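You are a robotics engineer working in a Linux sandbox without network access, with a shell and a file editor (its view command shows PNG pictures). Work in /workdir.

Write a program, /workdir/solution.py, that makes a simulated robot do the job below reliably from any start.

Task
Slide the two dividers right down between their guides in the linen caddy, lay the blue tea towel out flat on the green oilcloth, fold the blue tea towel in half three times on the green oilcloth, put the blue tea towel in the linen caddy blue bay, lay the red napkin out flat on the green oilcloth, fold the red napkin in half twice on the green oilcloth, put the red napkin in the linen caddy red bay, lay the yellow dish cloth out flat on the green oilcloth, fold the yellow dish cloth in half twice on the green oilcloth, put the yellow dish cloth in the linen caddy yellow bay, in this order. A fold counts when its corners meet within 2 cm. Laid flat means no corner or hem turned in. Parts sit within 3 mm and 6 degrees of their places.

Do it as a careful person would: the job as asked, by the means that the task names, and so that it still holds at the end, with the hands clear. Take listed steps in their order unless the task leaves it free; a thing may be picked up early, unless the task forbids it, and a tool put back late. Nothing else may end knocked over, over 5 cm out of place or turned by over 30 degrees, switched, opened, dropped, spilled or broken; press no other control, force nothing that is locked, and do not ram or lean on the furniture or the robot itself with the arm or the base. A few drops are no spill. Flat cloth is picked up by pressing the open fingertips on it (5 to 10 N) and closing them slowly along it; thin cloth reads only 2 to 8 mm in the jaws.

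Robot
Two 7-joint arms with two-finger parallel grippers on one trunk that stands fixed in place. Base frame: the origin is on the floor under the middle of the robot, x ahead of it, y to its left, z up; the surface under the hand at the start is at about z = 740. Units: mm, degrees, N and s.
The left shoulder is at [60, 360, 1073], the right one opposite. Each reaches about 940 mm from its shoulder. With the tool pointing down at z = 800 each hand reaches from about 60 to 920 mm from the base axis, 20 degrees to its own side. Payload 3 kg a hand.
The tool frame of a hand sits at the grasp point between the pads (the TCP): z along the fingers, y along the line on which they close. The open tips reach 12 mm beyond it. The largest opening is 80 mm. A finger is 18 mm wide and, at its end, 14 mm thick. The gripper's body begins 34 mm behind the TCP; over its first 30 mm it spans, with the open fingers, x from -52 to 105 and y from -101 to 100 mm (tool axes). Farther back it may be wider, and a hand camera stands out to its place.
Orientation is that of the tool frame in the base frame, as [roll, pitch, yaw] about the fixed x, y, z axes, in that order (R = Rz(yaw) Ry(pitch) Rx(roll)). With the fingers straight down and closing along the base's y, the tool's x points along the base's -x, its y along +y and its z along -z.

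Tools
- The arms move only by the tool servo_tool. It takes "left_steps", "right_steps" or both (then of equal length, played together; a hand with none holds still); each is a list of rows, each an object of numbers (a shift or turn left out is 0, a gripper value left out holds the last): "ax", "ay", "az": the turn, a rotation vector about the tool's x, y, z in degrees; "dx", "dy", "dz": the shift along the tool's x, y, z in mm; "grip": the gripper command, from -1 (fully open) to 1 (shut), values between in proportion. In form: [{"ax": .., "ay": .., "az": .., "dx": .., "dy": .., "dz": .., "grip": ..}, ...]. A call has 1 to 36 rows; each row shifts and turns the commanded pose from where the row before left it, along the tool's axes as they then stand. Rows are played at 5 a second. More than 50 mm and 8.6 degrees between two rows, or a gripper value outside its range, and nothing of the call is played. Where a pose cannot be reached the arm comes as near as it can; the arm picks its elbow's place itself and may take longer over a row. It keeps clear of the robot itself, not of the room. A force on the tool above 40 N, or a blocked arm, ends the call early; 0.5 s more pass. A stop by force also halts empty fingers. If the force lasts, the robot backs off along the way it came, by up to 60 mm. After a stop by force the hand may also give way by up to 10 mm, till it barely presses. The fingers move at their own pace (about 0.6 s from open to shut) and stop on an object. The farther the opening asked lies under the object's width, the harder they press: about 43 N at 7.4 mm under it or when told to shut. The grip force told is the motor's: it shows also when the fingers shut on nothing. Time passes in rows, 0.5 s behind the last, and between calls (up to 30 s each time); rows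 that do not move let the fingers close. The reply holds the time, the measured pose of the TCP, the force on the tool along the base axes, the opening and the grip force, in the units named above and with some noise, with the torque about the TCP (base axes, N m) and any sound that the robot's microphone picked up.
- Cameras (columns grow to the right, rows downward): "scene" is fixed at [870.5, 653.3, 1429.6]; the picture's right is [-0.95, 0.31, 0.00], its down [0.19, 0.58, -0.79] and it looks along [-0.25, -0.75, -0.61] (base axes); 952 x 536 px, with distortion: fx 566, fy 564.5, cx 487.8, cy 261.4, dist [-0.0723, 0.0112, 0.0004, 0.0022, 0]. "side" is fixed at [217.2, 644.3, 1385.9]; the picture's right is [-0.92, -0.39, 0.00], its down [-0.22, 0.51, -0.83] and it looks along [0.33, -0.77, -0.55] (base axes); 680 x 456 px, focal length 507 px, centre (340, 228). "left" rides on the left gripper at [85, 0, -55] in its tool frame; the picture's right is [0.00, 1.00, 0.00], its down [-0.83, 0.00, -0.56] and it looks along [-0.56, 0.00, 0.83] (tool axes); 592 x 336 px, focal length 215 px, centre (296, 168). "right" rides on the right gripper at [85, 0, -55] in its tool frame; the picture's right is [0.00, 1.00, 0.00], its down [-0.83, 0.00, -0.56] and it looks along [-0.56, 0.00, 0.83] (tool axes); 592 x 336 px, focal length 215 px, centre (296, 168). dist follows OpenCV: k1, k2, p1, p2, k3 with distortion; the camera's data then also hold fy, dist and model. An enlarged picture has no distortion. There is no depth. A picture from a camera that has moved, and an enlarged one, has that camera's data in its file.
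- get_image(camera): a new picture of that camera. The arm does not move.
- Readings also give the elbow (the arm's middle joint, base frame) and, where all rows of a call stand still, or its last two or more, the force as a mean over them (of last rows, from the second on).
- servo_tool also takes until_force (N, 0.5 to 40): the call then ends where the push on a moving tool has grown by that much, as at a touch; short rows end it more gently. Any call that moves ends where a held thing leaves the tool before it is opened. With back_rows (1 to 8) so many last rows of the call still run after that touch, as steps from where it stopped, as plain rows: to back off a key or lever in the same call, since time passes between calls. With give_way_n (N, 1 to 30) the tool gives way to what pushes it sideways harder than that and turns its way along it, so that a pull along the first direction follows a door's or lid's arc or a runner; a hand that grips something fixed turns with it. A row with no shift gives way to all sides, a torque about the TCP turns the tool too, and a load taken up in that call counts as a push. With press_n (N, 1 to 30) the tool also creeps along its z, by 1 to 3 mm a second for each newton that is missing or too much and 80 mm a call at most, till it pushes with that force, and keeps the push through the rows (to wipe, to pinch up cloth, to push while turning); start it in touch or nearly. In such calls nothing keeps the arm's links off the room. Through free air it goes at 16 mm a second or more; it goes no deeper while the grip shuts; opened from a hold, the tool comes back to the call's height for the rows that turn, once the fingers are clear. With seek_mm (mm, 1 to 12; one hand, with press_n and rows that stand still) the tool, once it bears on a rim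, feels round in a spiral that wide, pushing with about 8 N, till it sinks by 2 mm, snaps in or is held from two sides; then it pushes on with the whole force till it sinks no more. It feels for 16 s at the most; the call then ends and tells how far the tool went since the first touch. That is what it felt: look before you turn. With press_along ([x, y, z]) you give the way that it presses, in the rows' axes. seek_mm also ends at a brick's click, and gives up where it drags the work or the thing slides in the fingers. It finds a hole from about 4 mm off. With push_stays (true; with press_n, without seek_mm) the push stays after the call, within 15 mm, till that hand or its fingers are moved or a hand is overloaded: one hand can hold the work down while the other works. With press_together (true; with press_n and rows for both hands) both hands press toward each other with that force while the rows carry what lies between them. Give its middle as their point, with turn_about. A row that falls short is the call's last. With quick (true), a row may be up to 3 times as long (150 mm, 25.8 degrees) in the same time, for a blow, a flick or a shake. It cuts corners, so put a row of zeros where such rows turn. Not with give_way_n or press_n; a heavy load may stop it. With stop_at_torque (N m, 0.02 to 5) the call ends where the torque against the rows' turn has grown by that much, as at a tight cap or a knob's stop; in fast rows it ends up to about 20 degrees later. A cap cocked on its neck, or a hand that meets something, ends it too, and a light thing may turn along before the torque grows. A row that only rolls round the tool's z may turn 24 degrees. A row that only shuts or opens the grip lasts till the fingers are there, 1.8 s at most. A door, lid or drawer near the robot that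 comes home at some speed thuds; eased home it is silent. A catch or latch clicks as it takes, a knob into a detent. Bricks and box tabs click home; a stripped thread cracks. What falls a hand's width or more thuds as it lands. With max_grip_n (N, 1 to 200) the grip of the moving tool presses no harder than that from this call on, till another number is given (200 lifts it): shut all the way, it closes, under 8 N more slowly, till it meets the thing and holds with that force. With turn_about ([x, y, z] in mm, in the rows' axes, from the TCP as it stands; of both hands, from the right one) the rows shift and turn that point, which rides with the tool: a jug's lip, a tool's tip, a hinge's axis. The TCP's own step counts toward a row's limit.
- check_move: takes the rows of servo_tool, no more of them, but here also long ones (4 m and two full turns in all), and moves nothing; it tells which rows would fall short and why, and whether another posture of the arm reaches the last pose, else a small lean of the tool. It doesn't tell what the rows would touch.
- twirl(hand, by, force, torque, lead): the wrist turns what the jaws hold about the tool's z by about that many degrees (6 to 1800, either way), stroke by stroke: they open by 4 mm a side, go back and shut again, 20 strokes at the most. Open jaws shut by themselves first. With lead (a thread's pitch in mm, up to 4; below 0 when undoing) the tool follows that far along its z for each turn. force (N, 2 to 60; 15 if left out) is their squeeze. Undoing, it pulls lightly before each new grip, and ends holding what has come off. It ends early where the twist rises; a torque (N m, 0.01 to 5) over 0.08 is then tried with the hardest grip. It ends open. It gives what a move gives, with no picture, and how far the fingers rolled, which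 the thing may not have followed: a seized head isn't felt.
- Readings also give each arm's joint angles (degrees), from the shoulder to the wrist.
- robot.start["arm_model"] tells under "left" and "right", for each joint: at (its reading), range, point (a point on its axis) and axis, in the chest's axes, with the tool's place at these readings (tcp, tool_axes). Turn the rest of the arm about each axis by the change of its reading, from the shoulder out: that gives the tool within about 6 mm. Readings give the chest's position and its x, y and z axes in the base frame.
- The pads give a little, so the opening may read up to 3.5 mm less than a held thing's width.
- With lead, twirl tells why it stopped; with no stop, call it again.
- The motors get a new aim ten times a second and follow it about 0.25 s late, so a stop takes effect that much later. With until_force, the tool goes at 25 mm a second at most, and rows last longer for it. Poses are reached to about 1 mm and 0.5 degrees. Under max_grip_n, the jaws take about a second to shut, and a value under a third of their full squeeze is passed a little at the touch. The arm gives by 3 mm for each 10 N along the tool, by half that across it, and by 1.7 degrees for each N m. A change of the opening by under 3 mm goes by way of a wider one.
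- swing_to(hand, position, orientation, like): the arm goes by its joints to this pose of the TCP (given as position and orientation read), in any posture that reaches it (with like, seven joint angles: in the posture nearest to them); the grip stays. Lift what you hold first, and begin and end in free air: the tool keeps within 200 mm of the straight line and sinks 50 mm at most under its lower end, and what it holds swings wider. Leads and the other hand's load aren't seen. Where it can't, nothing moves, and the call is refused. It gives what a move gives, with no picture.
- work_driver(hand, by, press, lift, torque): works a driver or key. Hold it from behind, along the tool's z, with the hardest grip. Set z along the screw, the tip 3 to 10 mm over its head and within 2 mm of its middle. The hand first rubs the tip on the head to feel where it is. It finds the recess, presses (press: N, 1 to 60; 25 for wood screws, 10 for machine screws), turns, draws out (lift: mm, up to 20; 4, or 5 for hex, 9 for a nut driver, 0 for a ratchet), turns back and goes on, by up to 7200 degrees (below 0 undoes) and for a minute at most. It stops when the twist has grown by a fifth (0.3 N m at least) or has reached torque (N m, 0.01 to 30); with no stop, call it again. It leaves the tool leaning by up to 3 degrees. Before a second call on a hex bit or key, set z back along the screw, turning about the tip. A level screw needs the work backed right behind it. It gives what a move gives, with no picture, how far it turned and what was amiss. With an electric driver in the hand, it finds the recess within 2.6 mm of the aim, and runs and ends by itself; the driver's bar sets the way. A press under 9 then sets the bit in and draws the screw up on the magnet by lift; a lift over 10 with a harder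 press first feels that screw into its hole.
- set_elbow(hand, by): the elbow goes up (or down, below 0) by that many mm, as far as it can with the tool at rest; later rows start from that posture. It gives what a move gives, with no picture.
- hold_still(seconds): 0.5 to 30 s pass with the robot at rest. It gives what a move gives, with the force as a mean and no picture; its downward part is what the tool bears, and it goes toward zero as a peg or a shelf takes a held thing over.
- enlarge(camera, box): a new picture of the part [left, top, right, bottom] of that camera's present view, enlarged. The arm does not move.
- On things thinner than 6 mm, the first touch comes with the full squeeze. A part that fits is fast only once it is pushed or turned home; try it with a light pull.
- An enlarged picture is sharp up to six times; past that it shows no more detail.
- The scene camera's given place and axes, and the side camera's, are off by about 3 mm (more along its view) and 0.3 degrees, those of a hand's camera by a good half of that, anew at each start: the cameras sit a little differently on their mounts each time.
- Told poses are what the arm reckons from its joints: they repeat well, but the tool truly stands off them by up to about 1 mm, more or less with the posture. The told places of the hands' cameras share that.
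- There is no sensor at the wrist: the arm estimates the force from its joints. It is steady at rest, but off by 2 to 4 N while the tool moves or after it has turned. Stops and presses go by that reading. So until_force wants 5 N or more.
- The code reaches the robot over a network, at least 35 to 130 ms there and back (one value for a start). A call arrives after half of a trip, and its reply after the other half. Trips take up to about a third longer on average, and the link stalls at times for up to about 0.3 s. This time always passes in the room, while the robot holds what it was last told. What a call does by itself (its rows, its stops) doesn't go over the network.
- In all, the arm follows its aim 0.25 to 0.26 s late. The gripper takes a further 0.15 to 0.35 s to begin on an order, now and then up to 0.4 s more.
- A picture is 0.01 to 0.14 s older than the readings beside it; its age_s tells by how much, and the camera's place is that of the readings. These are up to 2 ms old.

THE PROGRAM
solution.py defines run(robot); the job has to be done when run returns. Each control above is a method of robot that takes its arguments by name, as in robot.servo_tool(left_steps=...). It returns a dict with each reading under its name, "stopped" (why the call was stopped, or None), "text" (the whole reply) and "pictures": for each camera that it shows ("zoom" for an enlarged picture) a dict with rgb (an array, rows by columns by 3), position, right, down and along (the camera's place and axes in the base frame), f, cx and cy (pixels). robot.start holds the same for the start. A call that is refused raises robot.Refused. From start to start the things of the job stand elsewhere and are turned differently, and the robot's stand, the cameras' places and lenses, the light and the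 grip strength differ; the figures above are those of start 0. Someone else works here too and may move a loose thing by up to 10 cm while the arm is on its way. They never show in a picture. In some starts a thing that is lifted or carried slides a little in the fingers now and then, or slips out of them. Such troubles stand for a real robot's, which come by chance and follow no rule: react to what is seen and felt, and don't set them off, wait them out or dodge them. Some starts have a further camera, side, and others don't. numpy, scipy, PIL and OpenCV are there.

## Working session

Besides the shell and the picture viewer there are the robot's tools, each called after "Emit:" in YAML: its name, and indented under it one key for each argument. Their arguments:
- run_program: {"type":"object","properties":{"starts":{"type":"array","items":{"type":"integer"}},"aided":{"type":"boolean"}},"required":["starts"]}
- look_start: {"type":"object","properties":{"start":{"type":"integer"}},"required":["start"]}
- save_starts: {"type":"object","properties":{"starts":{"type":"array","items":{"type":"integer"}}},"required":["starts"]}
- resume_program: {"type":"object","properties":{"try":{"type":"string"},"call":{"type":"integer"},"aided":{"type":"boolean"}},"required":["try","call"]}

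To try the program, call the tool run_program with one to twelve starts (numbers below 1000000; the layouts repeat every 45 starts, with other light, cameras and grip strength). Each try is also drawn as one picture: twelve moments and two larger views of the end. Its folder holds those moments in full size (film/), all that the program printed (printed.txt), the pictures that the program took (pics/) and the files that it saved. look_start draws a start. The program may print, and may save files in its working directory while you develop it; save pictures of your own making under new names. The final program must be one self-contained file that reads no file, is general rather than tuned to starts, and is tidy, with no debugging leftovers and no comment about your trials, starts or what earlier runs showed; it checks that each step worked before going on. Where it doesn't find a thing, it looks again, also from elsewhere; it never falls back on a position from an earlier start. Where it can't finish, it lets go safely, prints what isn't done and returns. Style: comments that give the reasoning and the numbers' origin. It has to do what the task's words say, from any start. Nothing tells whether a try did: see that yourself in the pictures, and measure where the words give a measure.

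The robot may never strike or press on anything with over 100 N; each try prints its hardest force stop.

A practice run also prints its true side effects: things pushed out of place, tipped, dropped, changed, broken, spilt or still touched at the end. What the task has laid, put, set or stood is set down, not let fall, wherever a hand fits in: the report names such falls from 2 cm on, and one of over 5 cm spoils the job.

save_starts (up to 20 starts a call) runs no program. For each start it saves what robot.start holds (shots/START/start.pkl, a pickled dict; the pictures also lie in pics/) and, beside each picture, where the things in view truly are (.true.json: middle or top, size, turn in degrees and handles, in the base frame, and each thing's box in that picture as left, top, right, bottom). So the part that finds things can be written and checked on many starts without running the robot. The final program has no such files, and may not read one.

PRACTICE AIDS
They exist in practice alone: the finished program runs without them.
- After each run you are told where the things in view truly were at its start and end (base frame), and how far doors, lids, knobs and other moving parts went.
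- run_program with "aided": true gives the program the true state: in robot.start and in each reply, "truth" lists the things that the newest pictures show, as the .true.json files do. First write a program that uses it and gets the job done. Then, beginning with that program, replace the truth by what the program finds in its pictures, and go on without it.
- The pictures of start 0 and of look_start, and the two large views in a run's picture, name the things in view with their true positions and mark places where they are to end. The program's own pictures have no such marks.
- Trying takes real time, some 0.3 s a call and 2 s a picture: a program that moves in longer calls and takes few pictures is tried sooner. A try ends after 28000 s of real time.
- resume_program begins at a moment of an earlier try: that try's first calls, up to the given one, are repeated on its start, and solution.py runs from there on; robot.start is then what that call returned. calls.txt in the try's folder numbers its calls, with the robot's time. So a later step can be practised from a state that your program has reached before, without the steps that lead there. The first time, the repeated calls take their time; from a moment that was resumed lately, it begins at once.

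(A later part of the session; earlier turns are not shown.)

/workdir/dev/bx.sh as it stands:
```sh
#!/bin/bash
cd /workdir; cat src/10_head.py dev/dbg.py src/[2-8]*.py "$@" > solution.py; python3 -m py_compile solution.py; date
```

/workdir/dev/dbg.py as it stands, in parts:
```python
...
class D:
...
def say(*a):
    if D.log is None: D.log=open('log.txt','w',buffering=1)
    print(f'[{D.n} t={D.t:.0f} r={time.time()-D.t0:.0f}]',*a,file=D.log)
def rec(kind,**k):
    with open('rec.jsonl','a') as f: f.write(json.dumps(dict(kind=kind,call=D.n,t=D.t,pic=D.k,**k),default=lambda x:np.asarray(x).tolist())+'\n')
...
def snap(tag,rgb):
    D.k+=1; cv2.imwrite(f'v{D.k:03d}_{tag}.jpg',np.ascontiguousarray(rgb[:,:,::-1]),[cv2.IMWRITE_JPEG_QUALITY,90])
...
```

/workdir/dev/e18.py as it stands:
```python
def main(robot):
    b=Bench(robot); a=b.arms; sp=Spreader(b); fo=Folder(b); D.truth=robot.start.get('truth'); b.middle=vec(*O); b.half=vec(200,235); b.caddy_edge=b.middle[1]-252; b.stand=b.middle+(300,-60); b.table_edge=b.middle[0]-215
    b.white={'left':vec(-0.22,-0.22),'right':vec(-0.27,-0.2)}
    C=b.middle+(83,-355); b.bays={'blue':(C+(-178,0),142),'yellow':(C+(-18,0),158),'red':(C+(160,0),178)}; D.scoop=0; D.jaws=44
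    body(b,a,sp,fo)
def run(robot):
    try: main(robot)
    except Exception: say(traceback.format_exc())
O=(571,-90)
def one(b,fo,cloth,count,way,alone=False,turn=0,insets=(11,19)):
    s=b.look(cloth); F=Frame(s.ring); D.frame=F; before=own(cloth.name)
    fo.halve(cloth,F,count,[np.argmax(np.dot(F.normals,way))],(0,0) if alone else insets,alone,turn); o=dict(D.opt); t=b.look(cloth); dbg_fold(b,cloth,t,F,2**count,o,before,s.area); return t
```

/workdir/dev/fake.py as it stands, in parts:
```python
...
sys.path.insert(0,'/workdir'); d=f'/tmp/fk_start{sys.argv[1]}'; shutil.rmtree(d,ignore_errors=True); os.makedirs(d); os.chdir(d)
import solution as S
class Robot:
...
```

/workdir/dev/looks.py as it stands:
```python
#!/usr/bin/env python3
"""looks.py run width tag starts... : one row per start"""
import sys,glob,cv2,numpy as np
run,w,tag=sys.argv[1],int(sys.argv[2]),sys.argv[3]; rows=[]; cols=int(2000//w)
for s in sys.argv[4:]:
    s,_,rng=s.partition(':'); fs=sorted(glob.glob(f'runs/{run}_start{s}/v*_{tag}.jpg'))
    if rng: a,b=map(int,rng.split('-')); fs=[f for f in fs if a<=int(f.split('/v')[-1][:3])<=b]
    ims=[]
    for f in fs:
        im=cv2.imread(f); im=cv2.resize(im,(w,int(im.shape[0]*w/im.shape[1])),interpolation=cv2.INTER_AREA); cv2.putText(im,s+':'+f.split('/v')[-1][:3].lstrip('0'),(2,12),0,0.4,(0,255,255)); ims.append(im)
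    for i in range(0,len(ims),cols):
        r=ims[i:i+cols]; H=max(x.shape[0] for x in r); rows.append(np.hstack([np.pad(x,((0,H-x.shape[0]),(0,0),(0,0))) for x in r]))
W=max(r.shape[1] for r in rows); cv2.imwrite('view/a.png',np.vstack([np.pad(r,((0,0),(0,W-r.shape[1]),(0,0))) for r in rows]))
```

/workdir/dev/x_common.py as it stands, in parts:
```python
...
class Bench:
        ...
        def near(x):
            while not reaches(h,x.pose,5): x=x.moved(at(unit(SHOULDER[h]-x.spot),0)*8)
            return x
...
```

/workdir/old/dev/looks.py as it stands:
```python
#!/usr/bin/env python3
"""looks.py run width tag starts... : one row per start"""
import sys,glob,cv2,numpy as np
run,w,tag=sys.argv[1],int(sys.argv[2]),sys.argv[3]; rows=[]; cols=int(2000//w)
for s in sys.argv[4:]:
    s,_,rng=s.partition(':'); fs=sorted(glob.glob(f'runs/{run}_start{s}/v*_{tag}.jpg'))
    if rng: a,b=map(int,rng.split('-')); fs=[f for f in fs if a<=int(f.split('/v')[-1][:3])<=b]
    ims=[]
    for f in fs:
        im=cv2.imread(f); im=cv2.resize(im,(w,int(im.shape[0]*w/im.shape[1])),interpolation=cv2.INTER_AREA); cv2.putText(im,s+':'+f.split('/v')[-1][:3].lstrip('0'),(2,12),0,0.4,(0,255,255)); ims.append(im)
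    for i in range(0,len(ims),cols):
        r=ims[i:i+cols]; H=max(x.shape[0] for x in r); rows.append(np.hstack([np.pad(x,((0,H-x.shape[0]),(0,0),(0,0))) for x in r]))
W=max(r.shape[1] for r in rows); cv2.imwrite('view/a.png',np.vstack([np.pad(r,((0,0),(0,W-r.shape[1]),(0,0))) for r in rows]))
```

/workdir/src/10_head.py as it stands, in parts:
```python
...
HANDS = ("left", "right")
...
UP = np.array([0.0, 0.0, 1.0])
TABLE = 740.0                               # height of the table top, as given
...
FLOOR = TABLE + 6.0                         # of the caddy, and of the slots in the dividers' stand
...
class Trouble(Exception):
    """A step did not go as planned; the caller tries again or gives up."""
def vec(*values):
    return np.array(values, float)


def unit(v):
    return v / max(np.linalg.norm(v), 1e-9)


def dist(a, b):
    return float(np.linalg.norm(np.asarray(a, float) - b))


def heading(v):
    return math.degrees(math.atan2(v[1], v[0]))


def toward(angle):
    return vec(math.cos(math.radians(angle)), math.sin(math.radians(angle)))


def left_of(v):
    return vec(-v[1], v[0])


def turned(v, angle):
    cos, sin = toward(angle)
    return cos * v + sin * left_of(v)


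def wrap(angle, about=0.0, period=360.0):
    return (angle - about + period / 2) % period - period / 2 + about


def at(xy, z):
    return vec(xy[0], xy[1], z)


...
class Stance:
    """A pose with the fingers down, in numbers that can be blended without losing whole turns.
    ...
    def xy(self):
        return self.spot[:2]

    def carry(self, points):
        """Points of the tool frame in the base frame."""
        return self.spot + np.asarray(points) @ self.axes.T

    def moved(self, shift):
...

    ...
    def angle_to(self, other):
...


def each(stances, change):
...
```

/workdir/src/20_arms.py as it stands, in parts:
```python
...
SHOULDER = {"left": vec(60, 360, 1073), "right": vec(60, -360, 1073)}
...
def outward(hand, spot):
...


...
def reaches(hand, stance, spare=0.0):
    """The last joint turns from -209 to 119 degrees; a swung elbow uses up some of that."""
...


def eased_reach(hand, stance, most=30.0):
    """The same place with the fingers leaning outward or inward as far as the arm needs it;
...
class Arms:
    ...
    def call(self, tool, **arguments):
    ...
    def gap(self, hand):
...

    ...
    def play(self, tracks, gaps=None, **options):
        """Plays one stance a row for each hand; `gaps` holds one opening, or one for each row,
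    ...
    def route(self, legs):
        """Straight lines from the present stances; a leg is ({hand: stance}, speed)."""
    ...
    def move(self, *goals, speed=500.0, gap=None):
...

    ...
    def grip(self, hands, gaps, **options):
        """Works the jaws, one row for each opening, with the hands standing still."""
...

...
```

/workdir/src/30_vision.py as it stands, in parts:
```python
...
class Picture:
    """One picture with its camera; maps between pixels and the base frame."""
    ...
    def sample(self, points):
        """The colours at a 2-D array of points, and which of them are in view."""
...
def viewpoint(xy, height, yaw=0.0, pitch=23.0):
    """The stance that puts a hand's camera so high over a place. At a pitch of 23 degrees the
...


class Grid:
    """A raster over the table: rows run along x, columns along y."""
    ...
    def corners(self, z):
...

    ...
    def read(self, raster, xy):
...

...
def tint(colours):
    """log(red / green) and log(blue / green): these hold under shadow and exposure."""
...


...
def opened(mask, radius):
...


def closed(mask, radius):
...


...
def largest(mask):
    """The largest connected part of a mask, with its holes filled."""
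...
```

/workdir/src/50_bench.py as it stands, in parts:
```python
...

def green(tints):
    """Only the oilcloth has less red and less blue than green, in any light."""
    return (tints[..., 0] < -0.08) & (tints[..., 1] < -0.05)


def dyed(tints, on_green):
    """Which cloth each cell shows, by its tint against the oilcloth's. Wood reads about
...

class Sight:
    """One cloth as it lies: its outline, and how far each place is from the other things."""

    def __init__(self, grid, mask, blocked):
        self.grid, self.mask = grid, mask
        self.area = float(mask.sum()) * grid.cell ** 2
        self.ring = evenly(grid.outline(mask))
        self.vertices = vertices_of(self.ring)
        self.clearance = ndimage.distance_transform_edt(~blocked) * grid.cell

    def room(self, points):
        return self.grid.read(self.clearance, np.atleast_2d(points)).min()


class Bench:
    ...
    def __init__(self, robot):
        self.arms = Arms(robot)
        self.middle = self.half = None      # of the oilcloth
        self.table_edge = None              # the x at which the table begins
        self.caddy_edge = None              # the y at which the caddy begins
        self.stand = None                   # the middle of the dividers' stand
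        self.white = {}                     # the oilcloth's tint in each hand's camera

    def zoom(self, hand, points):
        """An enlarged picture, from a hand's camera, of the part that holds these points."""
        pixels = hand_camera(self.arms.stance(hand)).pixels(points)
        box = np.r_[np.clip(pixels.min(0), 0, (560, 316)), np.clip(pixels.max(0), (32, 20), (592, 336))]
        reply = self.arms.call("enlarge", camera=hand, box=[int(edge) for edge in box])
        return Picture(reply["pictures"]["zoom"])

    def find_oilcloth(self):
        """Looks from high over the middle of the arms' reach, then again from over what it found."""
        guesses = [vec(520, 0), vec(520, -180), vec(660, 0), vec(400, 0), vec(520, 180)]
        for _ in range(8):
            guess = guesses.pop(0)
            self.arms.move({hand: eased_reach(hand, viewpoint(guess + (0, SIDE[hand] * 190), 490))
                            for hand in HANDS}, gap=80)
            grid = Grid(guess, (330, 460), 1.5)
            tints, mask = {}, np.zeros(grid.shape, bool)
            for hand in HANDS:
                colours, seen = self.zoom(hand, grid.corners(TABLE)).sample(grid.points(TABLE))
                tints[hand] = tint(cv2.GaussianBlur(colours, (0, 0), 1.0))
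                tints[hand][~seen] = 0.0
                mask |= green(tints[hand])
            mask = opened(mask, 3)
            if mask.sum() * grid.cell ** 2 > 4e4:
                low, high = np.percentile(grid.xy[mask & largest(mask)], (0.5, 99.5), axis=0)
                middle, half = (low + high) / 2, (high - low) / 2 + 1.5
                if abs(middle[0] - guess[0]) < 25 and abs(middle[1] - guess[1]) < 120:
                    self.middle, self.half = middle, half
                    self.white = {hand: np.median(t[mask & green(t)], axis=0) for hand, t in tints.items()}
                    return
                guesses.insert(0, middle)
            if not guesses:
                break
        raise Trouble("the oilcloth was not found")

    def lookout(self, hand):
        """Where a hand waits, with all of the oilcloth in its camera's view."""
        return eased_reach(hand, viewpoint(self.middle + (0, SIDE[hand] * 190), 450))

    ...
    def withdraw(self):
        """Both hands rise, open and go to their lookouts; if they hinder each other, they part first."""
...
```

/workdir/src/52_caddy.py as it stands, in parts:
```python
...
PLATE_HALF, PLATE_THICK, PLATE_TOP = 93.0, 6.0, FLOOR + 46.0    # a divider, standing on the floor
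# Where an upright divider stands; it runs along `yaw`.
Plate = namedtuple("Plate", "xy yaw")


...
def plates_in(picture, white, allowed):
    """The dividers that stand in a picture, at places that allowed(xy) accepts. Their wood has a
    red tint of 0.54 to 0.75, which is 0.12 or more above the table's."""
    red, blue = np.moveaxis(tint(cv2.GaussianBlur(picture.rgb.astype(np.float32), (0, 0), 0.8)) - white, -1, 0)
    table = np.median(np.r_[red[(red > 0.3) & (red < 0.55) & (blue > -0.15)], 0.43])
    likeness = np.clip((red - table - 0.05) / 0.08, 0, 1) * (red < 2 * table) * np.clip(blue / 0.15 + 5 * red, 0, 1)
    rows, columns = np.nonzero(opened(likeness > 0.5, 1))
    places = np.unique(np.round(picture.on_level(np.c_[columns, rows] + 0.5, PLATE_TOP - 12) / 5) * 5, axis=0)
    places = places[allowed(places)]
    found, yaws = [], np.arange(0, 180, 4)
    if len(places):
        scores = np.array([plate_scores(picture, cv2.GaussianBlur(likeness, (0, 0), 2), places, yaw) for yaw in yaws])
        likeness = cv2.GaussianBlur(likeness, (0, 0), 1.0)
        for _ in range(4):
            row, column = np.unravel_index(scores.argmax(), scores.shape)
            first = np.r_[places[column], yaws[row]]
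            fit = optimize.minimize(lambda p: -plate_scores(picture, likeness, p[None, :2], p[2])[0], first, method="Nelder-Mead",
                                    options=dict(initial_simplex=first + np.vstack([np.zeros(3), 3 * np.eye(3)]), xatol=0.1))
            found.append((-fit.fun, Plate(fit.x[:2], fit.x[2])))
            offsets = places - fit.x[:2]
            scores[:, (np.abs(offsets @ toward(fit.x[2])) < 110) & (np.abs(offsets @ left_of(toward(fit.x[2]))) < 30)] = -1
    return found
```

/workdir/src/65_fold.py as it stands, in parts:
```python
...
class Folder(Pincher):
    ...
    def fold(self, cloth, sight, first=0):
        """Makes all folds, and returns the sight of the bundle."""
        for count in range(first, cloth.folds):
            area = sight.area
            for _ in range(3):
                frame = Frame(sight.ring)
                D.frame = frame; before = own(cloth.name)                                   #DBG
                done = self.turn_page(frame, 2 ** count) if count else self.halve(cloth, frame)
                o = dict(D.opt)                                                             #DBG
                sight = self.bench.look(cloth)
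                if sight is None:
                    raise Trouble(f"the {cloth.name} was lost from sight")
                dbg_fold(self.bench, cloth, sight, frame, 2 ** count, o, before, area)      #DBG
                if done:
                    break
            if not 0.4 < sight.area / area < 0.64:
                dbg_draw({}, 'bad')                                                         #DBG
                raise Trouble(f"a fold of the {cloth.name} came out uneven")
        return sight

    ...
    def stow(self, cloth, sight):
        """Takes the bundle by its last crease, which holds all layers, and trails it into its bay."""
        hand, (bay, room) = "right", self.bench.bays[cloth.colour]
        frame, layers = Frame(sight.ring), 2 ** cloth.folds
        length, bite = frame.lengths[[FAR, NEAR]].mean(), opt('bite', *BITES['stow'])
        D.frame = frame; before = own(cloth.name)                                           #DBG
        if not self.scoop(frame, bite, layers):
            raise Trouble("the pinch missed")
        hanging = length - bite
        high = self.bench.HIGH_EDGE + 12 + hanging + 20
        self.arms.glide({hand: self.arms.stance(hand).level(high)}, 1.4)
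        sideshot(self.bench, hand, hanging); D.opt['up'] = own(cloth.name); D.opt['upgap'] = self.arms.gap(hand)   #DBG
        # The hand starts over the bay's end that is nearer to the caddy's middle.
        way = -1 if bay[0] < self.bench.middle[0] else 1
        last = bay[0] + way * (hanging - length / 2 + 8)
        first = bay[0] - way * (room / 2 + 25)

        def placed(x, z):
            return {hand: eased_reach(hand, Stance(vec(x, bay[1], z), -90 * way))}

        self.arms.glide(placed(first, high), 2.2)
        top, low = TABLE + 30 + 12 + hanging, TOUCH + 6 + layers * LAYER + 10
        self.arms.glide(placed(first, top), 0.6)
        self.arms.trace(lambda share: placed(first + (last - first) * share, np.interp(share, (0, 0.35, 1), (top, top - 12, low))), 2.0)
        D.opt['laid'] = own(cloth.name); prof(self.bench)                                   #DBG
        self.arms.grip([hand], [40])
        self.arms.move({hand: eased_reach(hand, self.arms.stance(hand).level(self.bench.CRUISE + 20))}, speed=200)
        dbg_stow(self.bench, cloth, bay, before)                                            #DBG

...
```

```bash
cd /workdir; python3 - <<'E'
p='/workdir/src/52_caddy.py'; s=open(p).read()
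s=s.replace('''            found.append((-fit.fun, Plate(fit.x[:2], fit.x[2])))
''','''            say('plate', round(-fit.fun, 2), fit.x)                                         #DBG
            if -fit.fun > 0.55:
                found.append(Plate(fit.x[:2], wrap(fit.x[2], 90, 180)))
''').replace("for _ in range(4):\n            row","for _ in range(3):\n            row")
s+='''

def edge_at(picture, points, way, reach):
    """How far from these points, along `way`, the tint changes most steeply."""
    steps = np.linspace(-reach, reach, 81)
    profile = tint(picture.sample(points[:, None] + steps[:, None] * way)[0].mean(0))
    slope = np.linalg.norm(ndimage.gaussian_filter1d(profile, 2, axis=0, order=1, mode="nearest"), axis=1)
    peaks = ndimage.label(slope > slope.max() / 2)[0]
    peak = peaks == peaks[slope.argmax()]
    if slope[peak].sum() < 0.07 or peak[0] or peak[-1]:
        say('NOEDGE', slope[peak].sum(), steps[slope.argmax()], reach)                      #DBG
        raise Trouble("an edge is not where it was expected")
    return np.average(steps[peak], weights=slope[peak] - slope.max() / 2)


def stripe_at(picture, start, end, across, width, reach):
    """The middle of a stripe that runs about from start to end, and its width."""
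    line = np.linspace(start, end, 40)
    edges = [side * width / 2 + edge_at(picture, line + side * width / 2 * across, across, reach) for side in (1, -1)]
    return line.mean(0) + np.mean(edges) * across, edges[0] - edges[1]


class Fitter:
    """Moves the dividers from their stand into the caddy, with the right hand. The guides leave
    1 mm to either side, less than the camera is off; so the divider in the jaws and its place are
    measured in the same pictures, and the camera's error drops out."""

    GRIP = PLATE_TOP - 10.0                 # height of the TCP on a divider that stands
    HOVER = GRIP + 47.0                     # its lower edge is then 8 mm over the caddy's rim
    OFFSET = 12.0                           # held so far off its middle, its nearer end is in view

    def __init__(self, bench):
        self.bench, self.arms = bench, bench.arms

    def go(self, *stances, **options):
        self.arms.move(*({"right": stance} for stance in stances), **options)

    def holding(self):
        return 2.0 < self.arms.gap("right") < 9.0

    def plates_near(self, xy, half, allowed):
        picture = self.bench.zoom("right", Grid(xy, half, 10).corners(FLOOR + 20))
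        snap('d', picture.rgb)                                                              #DBG
        return plates_in(picture, self.bench.white["right"], allowed)

    def spare(self, count):
        """The dividers that still stand outside the caddy, the nearest first."""
        beyond = self.bench.middle + (self.bench.half[0] + 70, -50)
        places = [beyond + shift for shift in ((0, 0), (-60, -110), (-60, 150), (-260, 0), (-260, 250))]
        plates = []
        for place in places if self.bench.stand is None else [self.bench.stand] + places:
            self.go(eased_reach("right", viewpoint(place - (170, 0), 350, 0, 0)), gap=80)
            plates = self.plates_near(place, (170, 230), lambda xy: ~self.bench.in_caddy(xy, 8))
            if len(plates) >= count:
                return sorted(plates, key=lambda plate: dist(plate.xy, SHOULDER["right"][:2]))
        raise Trouble("the dividers were not found")

    def astride(self, plate, offset=OFFSET):
        return Stance(at(plate.xy - offset * toward(plate.yaw), self.GRIP), plate.yaw)

    def reach_for(self, plate, offset=OFFSET):
        """Looks again from over a divider, and lowers the open fingers on both sides of it."""
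        over = eased_reach("right", self.astride(plate, offset).level(self.GRIP + 140))
        self.go(over, gap=80)
        seen = self.plates_near(plate.xy, (125, 125), lambda xy: np.linalg.norm(xy - plate.xy, axis=1) < 20)
        if not seen or dist(seen[0].xy, plate.xy) > 15:
            raise Trouble("the divider is no longer there")
        stance = eased_reach("right", self.astride(Plate(seen[0].xy, wrap(seen[0].yaw, plate.yaw, 180)), offset))
        self.go(stance.moved(UP * 32), gap=40)
        stopped = self.arms.play(self.arms.route([({"right": stance}, 40)]), until_force=9)
        if stopped and self.arms.stance("right").spot[2] > self.GRIP + 3:
            raise Trouble(stopped)
        return stance

    def draw_near(self, plates):
        """If the farther divider is out of an upright hand's reach, the stand is drawn nearer by
        the other one. Returns the shift."""
        way = left_of(toward(plates[0].yaw))
        way *= -np.sign(way @ outward("right", plates[0].xy))
        shift = next((way * pull for pull in range(0, 130, 4)
                      if reaches("right", self.astride(plates[-1]).moved(way * pull), 8)), None)
        if shift is None:
            raise Trouble("the dividers are out of reach")
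        if shift.any():
            stance = self.reach_for(plates[0], 0)
            # Leaning fingers need a wider opening to stay loose round the divider.
            slack = 4 + np.linalg.norm(stance.lean) / 4
            self.arms.grip(["right"], [PLATE_THICK + 2 * slack])
            self.go(eased_reach("right", self.astride(plates[0], 0).moved(shift + way * slack)), speed=60)
            self.go(self.arms.stance("right").moved(UP * 60), gap=30, speed=150)
        say('pull', shift)                                                                  #DBG
        return shift

    def take(self, plate, back=None):
        """Draws a divider out of the stand; `back` is the shift that first returns the stand."""
        stance = self.reach_for(plate)
        self.arms.grip(["right"], [0])
        if not self.holding():
            raise Trouble("the divider was missed")
        if back is not None:
            stance = next((stance.moved(back * share) for share in np.linspace(1, 0, 21)
                           if reaches("right", stance.moved(back * share), 4)), stance)
            self.go(stance, speed=60)
        self.go(stance.moved(UP * 30), speed=80)
        self.go(stance.moved(UP * 75), speed=200)
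        return stance.xy + self.OFFSET * toward(stance.yaw)

    def aim(self, slot):
        """The stance that puts the held divider over its slot. The slot is the middle of the bare
        strip between two paints; it is seen from both sides, since the divider would hide it."""
        along, across = at(toward(slot.yaw), 0), at(left_of(toward(slot.yaw)), 0)
        middle, held, strip = at(slot.xy, FLOOR), [], []
        for side in (1, -1):
            self.go(self.astride(slot).level(self.HOVER).moved(16 * along + side * 25 * across), speed=200)
            picture = self.bench.zoom("right", None)
            snap('a', picture.rgb)                                                          #DBG
            hand = self.arms.stance("right")
            tool_x, tool_y = hand.axes.T[:2]
            top = hand.carry([0, 0, self.GRIP - PLATE_TOP])
            (inner, _), (outer, width) = (stripe_at(picture, top + a * tool_x, top + b * tool_x, tool_y, PLATE_THICK, 2.9)
                                          for a, b in ((22, 42), (50, 70)))
            end = outer + tool_x * (PLATE_HALF - self.OFFSET - 60)
            end += tool_x * edge_at(picture, end + np.outer(np.linspace(-2, 2, 9), tool_y), tool_x, 6.5)
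            held.append([(point - hand.spot) @ hand.axes[:, :2] for point in (outer, inner, end)])
            (near, bare), (far, _) = (stripe_at(picture, middle + a * along, middle + b * along, across, STRIP, 7)
                                      for a, b in ((-80, -35), (-10, 35)))
            end = middle - along * PAINT_HALF
            end += along * edge_at(picture, end - side * np.outer(np.linspace(15, 45, 30), across), along, 5.5)
            strip.append([near[:2], far[:2], end[:2]])
            say('aim', side, np.round(held[-1], 2).tolist(), f'w{width:.2f} bare{bare:.2f}', np.round(strip[-1], 2).tolist())   #DBG
            # Nearer to the camera, the top edge looks wider: by a tenth if it has tilted by 4 degrees.
            if abs(width / PLATE_THICK - 1) > 0.12 or abs(bare - STRIP) > 2:
                raise Trouble("the divider or the caddy has shifted")
        # Seen from above, the tool's frame at a yaw of 0 is the base frame with x reversed.
        (own, own_way), (place, way) = (self.midpoint(*np.mean(points, axis=0) * flip, half)
                                        for points, flip, half in ((held, (-1, 1), PLATE_HALF), (strip, 1, PAINT_HALF)))
        yaw = heading(way) - heading(own_way)
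        return Stance(at(place - turned(own, yaw), self.GRIP), yaw)

    @staticmethod
    def midpoint(near, far, end, half):
        """The middle and direction of a line through near and far that begins abreast of `end`."""
        way = unit(far - near)
        return near + way * ((end - near) @ way + half), way

    def slide_in(self, goal):
        """Lowers the divider till it bears, and tells whether that was the floor. With one end on
        a guide it swivels in the jaws, and stops 18 mm too high."""
        above = goal.moved(UP * 41)
        self.go(above.moved(UP * 6), above, speed=120)
        for _ in range(3):
            now = self.arms.stance("right")
            say(' off', (now.spot - above.spot).round(2).tolist(), round(now.yaw - above.yaw, 2), now.lean)   #DBG
            if dist(now.xy, above.xy) > 0.2 or now.angle_to(above) > 0.12:
                self.go(above)
        self.arms.play(self.arms.route([({"right": goal.moved(-UP * 6)}, 20)]), until_force=8)
        say(' down', self.arms.stance("right").spot - goal.spot, self.arms.stance("right").yaw - goal.yaw, self.arms.gap('right'))   #DBG
        rec('insert', goal=goal.spot, yaw=goal.yaw, z=self.arms.stance("right").spot[2])    #DBG
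        return self.arms.stance("right").spot[2] < self.GRIP + 10

    def level(self, slot):
        """Sets the held divider on the caddy's floor, lengthwise, which turns it level again."""
        lengthwise = self.astride(Plate(slot.xy, slot.yaw - 90))
        self.go(lengthwise.moved(UP * 80), lengthwise.moved(UP * 30), speed=200)
        self.arms.play(self.arms.route([({"right": lengthwise.moved(-UP * 12)}, 25)]), until_force=12)
        self.go(lengthwise.moved(UP * 75), speed=200)

    def insert(self, number):
        """Every new try measures anew, and aims a little to one side."""
        for aside in (0, 0, 0.6, -0.6, 0, 1.1, -1.1, 0):
            slot = self.bench.slots()[number]
            self.go(self.astride(slot).moved(UP * 75), speed=300)
            try:
                goal = self.aim(slot)
                if self.slide_in(goal.moved(aside * left_of(toward(goal.yaw)))):
                    self.arms.grip(["right"], [30])
                    self.go(goal.moved(UP * 40), goal.moved(UP * 140), speed=250)
                    return
            except Trouble as trouble:
                say('INSERT', trouble)                                                      #DBG
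            if not self.holding():
                raise Trouble("the divider slipped out")
            self.go(self.arms.stance("right").moved(UP * 70), speed=100)
            self.bench.find_bays()
            self.level(self.bench.slots()[number])
        raise Trouble("the divider does not go in")

    def filled(self, slot):
        self.go(self.astride(slot).moved(UP * 140), gap=80)
        seen = self.plates_near(slot.xy, (125, 125), lambda xy: np.linalg.norm(xy - slot.xy, axis=1) < 20)
        say('filled', [(p.xy - slot.xy, p.yaw - slot.yaw) for p in seen])                   #DBG
        return True

    def fit_both(self):
        """The farther divider goes first, so that the nearer one can put the stand back."""
        self.arms.move({"left": self.bench.aside("left")})
        drawn, across, done = np.zeros(2), np.zeros(2), 0
        for _ in range(8):
            try:
                plates = self.spare(2 - done)
                self.bench.stand = np.mean([plate.xy for plate in plates], axis=0) + across
                shift = self.draw_near(plates)
                if shift.any():
                    drawn, self.bench.stand = drawn + shift, self.bench.stand + shift
                    continue
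                place = self.take(plates[-1], -drawn if done and drawn.any() else None)
                if done:
                    self.bench.stand = place + across
                else:
                    across = self.bench.stand - plates[0].xy
                self.insert(1 - done)
                self.filled(self.bench.slots()[1 - done])
                done += 1
                if done == 2:
                    return
            except Trouble as trouble:
                say('FIT', trouble)                                                         #DBG
                self.go(eased_reach("right", self.arms.stance("right").moved(UP * 60)), gap=30, speed=150)
        raise Trouble("the dividers could not be put in")
'''
s=s.replace('''# Where an upright divider stands; it runs along `yaw`.
Plate = namedtuple("Plate", "xy yaw")
''','')
open(p,'w').write(s)

p='/workdir/src/50_bench.py'; s=open(p).read()
s=s.replace('''

def green(tints):''','''
# A bay by its painted floor: the middle, the direction of the caddy's length, and its size that way.
Bay = namedtuple("Bay", "centre way length")
PAINT_HALF, STRIP, RIM = 88.0, 18.0, 13.0   # half a paint's width; bare wood between paints and round them
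# Where an upright divider stands, or is to stand; it runs along `yaw`.
Plate = namedtuple("Plate", "xy yaw")


def green(tints):''',1)
s=s.replace('''

class Sight:''','''

def painted(tints):
    """Which bay's floor each cell shows. The caddy's wood reads about (0.55, -0.3), and the yellow
    paint (0.45, -0.58)."""
    red, blue = np.moveaxis(tints, -1, 0)
    return {**dyed(tints, False), "yellow": (red > 0.25) & (blue < -0.87 * red)}


class Sight:''',1)
s=s.replace('''        self.caddy_edge = None              # the y at which the caddy begins
''','''        self.bays = {}                      # by colour
''')
s=s.replace('''        """An enlarged picture, from a hand's camera, of the part that holds these points."""
''','''        """A picture from a hand's camera, enlarged to the part that holds these points, if any."""
        if points is None:
            return Picture(self.arms.call("get_image", camera=hand)["pictures"][hand])
''')
s=s.replace('''            tints, mask = {}, np.zeros(grid.shape, bool)
            for hand in HANDS:
                colours, seen = self.zoom(hand, grid.corners(TABLE)).sample(grid.points(TABLE))
''','''            pictures = {hand: self.zoom(hand, grid.corners(TABLE)) for hand in HANDS}
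            tints, mask = {}, np.zeros(grid.shape, bool)
            for hand, picture in pictures.items():
                colours, seen = picture.sample(grid.points(TABLE))
''')
s=s.replace('''                    return
                guesses.insert(0, middle)''','''                    # The table begins where the colour changes most in front of the oilcloth.
                    front = Grid(middle - (half[0] + 22, 0), (16, 180))
                    profile = np.median(pictures["right"].sample(front.points(TABLE))[0], axis=1)
                    self.table_edge = front.xy[np.abs(np.gradient(profile, axis=0)).sum(1).argmax(), 0, 0]
                    return
                guesses.insert(0, middle)''')
s=s.replace('''    def lookout(self, hand):''','''    def find_bays(self, colours=("blue", "yellow", "red")):
        """Finds empty bays by their paint, from above. A divider in the hand may cut a paint in two."""
        beside = self.middle - (0, self.half[1] + 120)
        guesses = [beside + shift for shift in ((60, 0), (60, 70), (-40, 0), (170, 0))]
        if self.bays:
            guesses.insert(0, np.mean([self.bays[colour].centre for colour in colours], axis=0))
        for _ in range(8):
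            guess = guesses.pop(0)
            self.arms.move({"right": eased_reach("right", viewpoint(guess, 300, 90))})
            grid = Grid(guess, (340, 150))
            picture = self.zoom("right", grid.corners(FLOOR))
            snap('k', picture.rgb)                                                          #DBG
            samples, seen = picture.sample(grid.points(FLOOR))
            masks = painted(tint(cv2.GaussianBlur(samples, (0, 0), 1.0)) - self.white["right"])
            seen &= (np.abs(grid.xy - self.middle) > self.half).any(-1)
            found, sound = {}, 0
            for colour in colours:
                mask = opened(masks[colour] & seen, 8)
                mask &= largest(closed(mask, 30 if self.arms.gap("right") < 20 else 1))
                if mask.sum() > 3000:
                    centre, size, angle = cv2.minAreaRect(grid.xy[mask].astype(np.float32))
                    way = toward(wrap(angle, 0, 90))
                    length, width = (np.ptp(grid.xy[mask] @ axis) for axis in (way, left_of(way)))
                    found[colour] = Bay(vec(*centre), way, length)
                    sound += abs(width - 2 * PAINT_HALF) < 8 and mask.sum() > 0.6 * length * width
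                    say('bay', colour, vec(*centre), round(heading(way), 2), round(length, 1), round(width, 1), round(mask.sum() / length / width, 2))   #DBG
            if found:
                middle = np.mean([bay.centre for bay in found.values()], axis=0)
                if sound == len(colours) and dist(middle, guess) < 50:
                    if len(colours) == 1:
                        shift = middle - self.bays[colours[0]].centre
                        self.bays = each(self.bays, lambda bay: bay._replace(centre=bay.centre + shift))
                    self.bays.update(found)
                    return
                if dist(middle, guess) > 20:
                    guesses.insert(0, middle)
            if not guesses:
                break
        raise Trouble("the caddy was not found")

    def slots(self):
        """The dividers' places, between the bays, the nearer one first."""
        bays = sorted(self.bays.values(), key=lambda bay: bay.centre[0])
        way = unit(bays[-1].centre - bays[0].centre)
        return [Plate((a.centre + b.centre + way * (a.length - b.length) / 2) / 2, heading(way) + 90)
                for a, b in zip(bays, bays[1:])]

    def in_caddy(self, xy, margin=0.0):
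        inside = False
        for bay in self.bays.values():
            offsets = np.abs((xy - bay.centre) @ np.array([bay.way, left_of(bay.way)]).T)
            inside = inside | (offsets < vec(bay.length / 2, PAINT_HALF) + RIM + margin).all(-1)
        return inside

    @property
    def caddy_edge(self):
        """The y at which the caddy begins."""
        return max(bay.centre[1] + abs(bay.way[1]) * bay.length / 2 for bay in self.bays.values()) + PAINT_HALF + RIM + 1

    def lookout(self, hand):''')
open(p,'w').write(s)

p='/workdir/src/65_fold.py'; s=open(p).read()
s=s.replace('''        hand, (bay, room) = "right", self.bench.bays[cloth.colour]''','''        hand, (bay, _, room) = "right", self.bench.bays[cloth.colour]''').replace("first = bay[0] - way * (room / 2 + 25)","first = bay[0] - way * (room / 2 + 29)")
open(p,'w').write(s)
for p in ('/workdir/dev/e18.py',):
    s=open(p).read()
    s=s.replace("b.caddy_edge=b.middle[1]-252; ","").replace("b.bays={'blue':(C+(-178,0),142),'yellow':(C+(-18,0),158),'red':(C+(160,0),178)}","b.bays={'blue':Bay(C+(-178,0),vec(1,0),134),'yellow':Bay(C+(-18,0),vec(1,0),150),'red':Bay(C+(160,0),vec(1,0),170)}")
    open(p,'w').write(s)
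E
cat > dev/e19.py <<'E'
def main(robot):
    b=Bench(robot); D.truth=robot.start.get('truth'); b.find_oilcloth(); say('oil',b.middle,b.half,b.white,'edge',b.table_edge-b.middle[0])
    b.arms.move({'left':b.aside('left')}); b.find_bays(); say('slots',[(s.xy-b.middle,round(s.yaw,2)) for s in b.slots()],b.caddy_edge-b.middle[1])
    Fitter(b).fit_both(); say('stand',b.stand); b.withdraw()
def run(robot):
    try: main(robot)
    except Exception: say(traceback.format_exc())
E
dev/bx.sh dev/e19.py
```

```text
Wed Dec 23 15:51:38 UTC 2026
```

Emit:
run_program:
  starts: [3]

```text
start 3: the program ran to its end; ended at 15 s after 21 calls; force stops 0; side effects: none; picture: runs/044_start3/film.png
truly, at the start (base frame, mm): divider middle [853.0, -146.0, 769.0], turned 83.0 degrees; divider middle [902.0, -152.0, 769.0], turned 83.0 degrees; blue tea towel middle [644.0, -101.0, 758.0], its own corners [[604.0, -214.0, 742.0], [602.0, -99.0, 741.0], [692.0, -20.0, 741.0], [787.0, -167.0, 742.0]], 27% lying open; green oilcloth top [571.0, -90.0, 740.0], turned 90.0 degrees; linen caddy blue bay top [476.0, -445.0, 746.0], turned 90.0 degrees; red napkin middle [509.0, 199.0, 759.0], its own corners [[517.0, 115.0, 741.0], [598.0, 196.0, 768.0], [541.0, 328.0, 752.0], [432.0, 155.0, 741.0]], 28% lying open; linen caddy red bay top [814.0, -445.0, 746.0], turned 90.0 degrees; yellow dish cloth middle [739.0, 265.0, 754.0], its own corners [[854.0, 272.0, 753.0], [804.0, 287.0, 741.0], [624.0, 312.0, 741.0], [703.0, 159.0, 742.0]], 37% lying open; linen caddy yellow bay top [636.0, -445.0, 746.0], turned 90.0 degrees; linen caddy middle [654.0, -445.0, 762.0], turned -90.0 degrees; green baguette pizza middle [566.0, 461.0, 761.0], turned 88.0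 degrees; serving board middle [566.0, 495.0, 746.0], turned 90.0 degrees; red baguette pizza middle [566.0, 529.0, 761.0], turned 93.0 degrees; divider stand middle [877.0, -149.0, 750.0], turned 83.0 degrees
truly, at the end (base frame, mm): divider middle [853.0, -146.0, 769.0], turned 83.0 degrees; divider middle [902.0, -152.0, 769.0], turned 83.0 degrees; blue tea towel middle [644.0, -101.0, 758.0], its own corners [[604.0, -214.0, 742.0], [602.0, -99.0, 741.0], [692.0, -20.0, 741.0], [787.0, -167.0, 742.0]], 27% lying open; green oilcloth top [571.0, -90.0, 740.0], turned 90.0 degrees; linen caddy blue bay top [476.0, -445.0, 746.0], turned 90.0 degrees; red napkin middle [509.0, 199.0, 759.0], its own corners [[517.0, 115.0, 741.0], [598.0, 196.0, 768.0], [541.0, 328.0, 752.0], [432.0, 155.0, 741.0]], 28% lying open; linen caddy red bay top [814.0, -445.0, 746.0], turned 90.0 degrees; yellow dish cloth middle [739.0, 265.0, 754.0], its own corners [[854.0, 272.0, 753.0], [804.0, 287.0, 741.0], [624.0, 312.0, 741.0], [703.0, 159.0, 742.0]], 37% lying open; linen caddy yellow bay top [636.0, -445.0, 746.0], turned 90.0 degrees; linen caddy middle [654.0, -445.0, 762.0], turned -90.0 degrees; divider stand middle [877.0, -149.0, 750.0], turned 83.0 degrees; green baguette pizza middle [566.0, 461.0, 761.0], turned 88.0 degrees; serving board middle [566.0, 495.0, 746.0], turned 90.0 degrees; red baguette pizza middle [566.0, 529.0, 761.0], turned 93.0 degrees
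```

```bash
cd /workdir; cut -c1-200 runs/044_start3/log.txt; python3 dev/looks.py 044 400 '*' 3
```

```text
[6 t=3 r=4] oil [571.  -89.8] [198.  233.2] {'left': array([-0.2, -0.3], dtype=float32), 'right': array([-0.3, -0.2], dtype=float32)} edge -213.0
[9 t=6 r=8] bay blue [ 478.5 -444. ] 0.0 133.0 170.0 1.01
[9 t=6 r=8] bay yellow [ 637.5 -445. ] 0.0 151.0 168.0 0.98
[9 t=6 r=8] bay red [ 813.  -443.5] 0.0 166.0 167.0 0.99
[11 t=8 r=9] bay blue [ 478. -439.] 0.0 134.0 162.0 0.99
[11 t=8 r=9] bay yellow [ 637.5 -439.5] 0.0 151.0 161.0 0.99
[11 t=8 r=9] bay red [ 813.  -439.5] 0.0 166.0 163.0 0.98
[13 t=9 r=10] bay blue [ 478.3 -444.3] 0.0 133.0 170.0 1.01
[13 t=9 r=10] bay yellow [ 637.3 -444.8] 0.0 151.0 169.0 0.99
[13 t=9 r=10] bay red [ 812.3 -443.3] 0.0 167.0 168.0 0.99
[15 t=11 r=12] bay blue [ 276. -412.] 0.0 170.0 222.0 0.68
[15 t=11 r=12] bay yellow [ 635.5 -443.5] 0.0 151.0 171.0 0.99
[15 t=11 r=12] bay red [ 799.5 -441.5] 0.0 143.0 169.0 1.0
[17 t=13 r=15] bay blue [ 296.3 -404.8] 0.0 132.0 215.0 0.88
[17 t=13 r=15] bay yellow [ 636.8 -443.8] 0.0 151.0 169.0 0.99
[17 t=13 r=15] bay red [ 812.3 -441.8] 0.0 166.0 169.0 0.99
[19 t=14 r=16] bay blue [ 479.5 -444. ] 0.0 133.0 170.0 1.0
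[19 t=14 r=16] bay yellow [ 639.  -444.5] 0.0 152.0 169.0 0.98
[19 t=14 r=16] bay red [ 814.7 -442.5] 0.45 166.7 169.0 0.98
[21 t=15 r=17] bay blue [ 478.6 -444. ] 0.58 135.0 172.0 0.99
[21 t=15 r=17] bay yellow [ 637.4 -444.7] 0.0 150.0 166.0 0.99
[21 t=15 r=17] bay red [ 812.4 -442.7] 0.0 166.0 168.0 0.98
[21 t=15 r=17] Traceback (most recent call last):
  File "solution.py", line 1818, in run
    try: main(robot)
         ~~~~^^^^^^^
  File "solution.py", line 1815, in main
    b.arms.move({'left':b.aside('left')}); b.find_bays(); say('slots',[(s.xy-b.middle,round(s.yaw,2)) for s in b.slots()],b.caddy_edge-b.middle[1])
                                           ~~~~~~~~~~~^^
  File "solution.py", line 805, in find_bays
    raise Trouble("the caddy was not found")
<run_path>.Trouble: the caddy was not found
```

View /workdir/view/a.png

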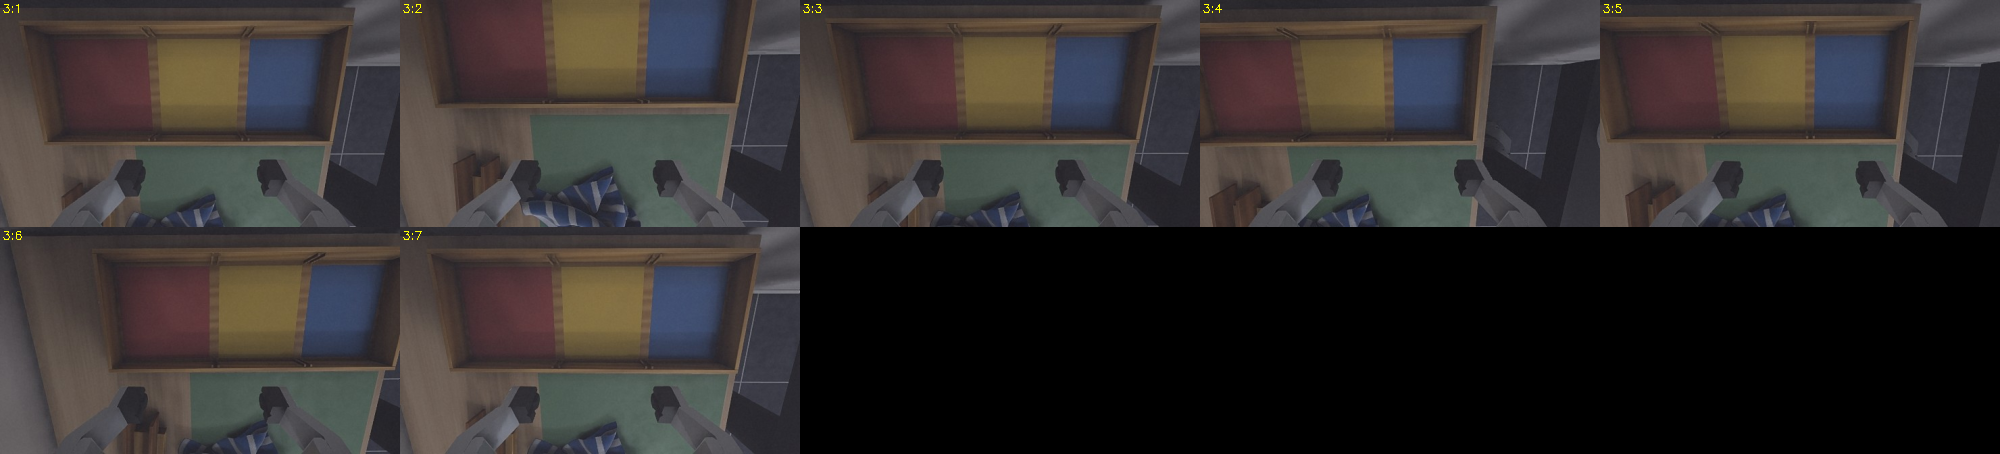

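```bash
cd /workdir; cat > /tmp/t3.py <<'E'
import sys,glob,json,numpy as np,cv2,time
sys.path.insert(0,'/workdir'); import solution as S
from solution import *
def load(f):
    d=json.load(open(f)); d['rgb']=cv2.imread(f[:-4]+'png')[:,:,::-1].copy(); return Picture(d)
for s in (0,1,2,3,4,5,9,10,11):
    fs=sorted(glob.glob(f'runs/016_start{s}/pics/*_zoom.json')); T=json.load(open(f'shots/{s}/pics/000_scene.true.json'))['things']; C=at([t for t in T if t['name']=='linen caddy'][0]['centre'],746); out=[]
    for f in fs[1:4]:
        P=load(f); X,Y=vec(1,0,0),vec(0,1,0)
        try:
            a,wa=stripe_at(P,C-50*X,C+10*X,Y,170,6); b,wb=stripe_at(P,C-102*X-40*Y,C-102*X+40*Y,X,18,6); c,wc=stripe_at(P,C+66*X-40*Y,C+66*X+40*Y,X,18,6)
            k=168/(c[0]-b[0]); out.append(f'{wa*k:.1f} {wb*k:.1f} {wc*k:.1f} k{k:.3f}')
        except Trouble as e: out.append('-')
    print(s,' | '.join(out))
E
cd /tmp; python3 - <<'E'
import os; os.chdir('/workdir'); exec(open('/tmp/t3.py').read().replace('import solution as S','import solution as S; S.say=lambda *a:None'))
E
```

```text
0 172.6 18.0 17.9 k0.990 | 173.4 17.7 17.9 k0.989 | -
1 172.5 17.9 18.1 k0.996 | 172.8 17.6 17.1 k0.991 | -
2 172.4 17.9 18.1 k0.985 | 172.8 17.6 17.1 k0.983 | -
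3 172.8 18.0 17.8 k1.011 | 172.9 17.0 18.0 k1.009 | -
4 171.2 17.9 17.9 k0.994 | 172.6 17.1 17.1 k0.990 | -
5 172.3 17.9 18.1 k0.996 | 172.7 17.5 17.2 k0.995 | -
9 173.4 18.1 18.0 k1.002 | 172.6 16.8 17.1 k0.996 | -
10 170.8 17.9 18.0 k0.988 | 173.1 17.7 17.8 k0.989 | -
11 172.3 17.9 18.0 k1.000 | 173.2 17.7 17.8 k0.999 | -
```

```bash
cd /workdir; python3 - <<'E'
p='/workdir/src/50_bench.py'; s=open(p).read()
s=s.replace("88.0, 18.0, 13.0","86.2, 18.0, 15.0").replace("seen &= (np.abs(grid.xy - self.middle) > self.half).any(-1)","seen &= (np.abs(grid.xy - self.middle) > self.half).any(-1) & (grid.xy[..., 0] > self.table_edge)")
s=s.replace("abs(width - 2 * PAINT_HALF) < 8 and","abs(width - 2 * PAINT_HALF) < 12 and")
open(p,'w').write(s)
E
dev/bx.sh dev/e19.py
```

```text
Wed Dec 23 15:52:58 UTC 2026
```

Emit:
run_program:
  starts: [3]
  aided: true

```text
start 3: the program ran to its end; ended at 153 s after 140 calls; force stops 0; side effects: none; picture: runs/045_start3/film.png
truly, at the start (base frame, mm): divider middle [853.0, -146.0, 769.0], turned 83.0 degrees; divider middle [902.0, -152.0, 769.0], turned 83.0 degrees; blue tea towel middle [644.0, -101.0, 758.0], its own corners [[604.0, -214.0, 742.0], [602.0, -99.0, 741.0], [692.0, -20.0, 741.0], [787.0, -167.0, 742.0]], 27% lying open; green oilcloth top [571.0, -90.0, 740.0], turned 90.0 degrees; linen caddy blue bay top [476.0, -445.0, 746.0], turned 90.0 degrees; red napkin middle [509.0, 199.0, 759.0], its own corners [[517.0, 115.0, 741.0], [598.0, 196.0, 768.0], [541.0, 328.0, 752.0], [432.0, 155.0, 741.0]], 28% lying open; linen caddy red bay top [814.0, -445.0, 746.0], turned 90.0 degrees; yellow dish cloth middle [739.0, 265.0, 754.0], its own corners [[854.0, 272.0, 753.0],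 [804.0, 287.0, 741.0], [624.0, 312.0, 741.0], [703.0, 159.0, 742.0]], 37% lying open; linen caddy yellow bay top [636.0, -445.0, 746.0], turned 90.0 degrees; linen caddy middle [654.0, -445.0, 762.0], turned -90.0 degrees; green baguette pizza middle [566.0, 461.0, 761.0], turned 88.0 degrees; serving board middle [566.0, 495.0, 746.0], turned 90.0 degrees; red baguette pizza middle [566.0, 529.0, 761.0], turned 93.0 degrees; divider stand middle [877.0, -149.0, 750.0], turned 83.0 degrees
truly, at the end (base frame, mm): divider middle [771.0, -141.0, 769.0], turned 84.0 degrees; divider middle [729.0, -444.0, 769.0], turned 74.0 degrees; blue tea towel middle [639.0, -101.0, 757.0], its own corners [[604.0, -214.0, 743.0], [602.0, -99.0, 741.0], [692.0, -20.0, 741.0], [739.0, -170.0, 749.0]], 25% lying open; green oilcloth top [571.0, -90.0, 740.0], turned 90.0 degrees; linen caddy blue bay top [476.0, -445.0, 746.0], turned 90.0 degrees; red napkin middle [509.0, 199.0, 759.0], its own corners [[517.0, 115.0, 741.0], [598.0, 196.0, 768.0], [541.0, 328.0, 752.0], [432.0, 155.0, 741.0]], 28% lying open; linen caddy red bay top [814.0, -445.0, 746.0], turned 90.0 degrees; yellow dish cloth middle [739.0, 265.0, 754.0], its own corners [[854.0, 272.0, 753.0], [804.0, 287.0, 741.0], [624.0, 312.0, 741.0], [703.0, 159.0, 742.0]], 37% lying open; linen caddy yellow bay top [636.0, -445.0, 746.0], turned 90.0 degrees; green baguette pizza middle [566.0, 461.0, 761.0], turned 88.0 degrees; serving board middle [566.0, 495.0, 746.0], turned 90.0 degrees; red baguette pizza middle [566.0, 529.0, 761.0], turned 93.0 degrees
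```

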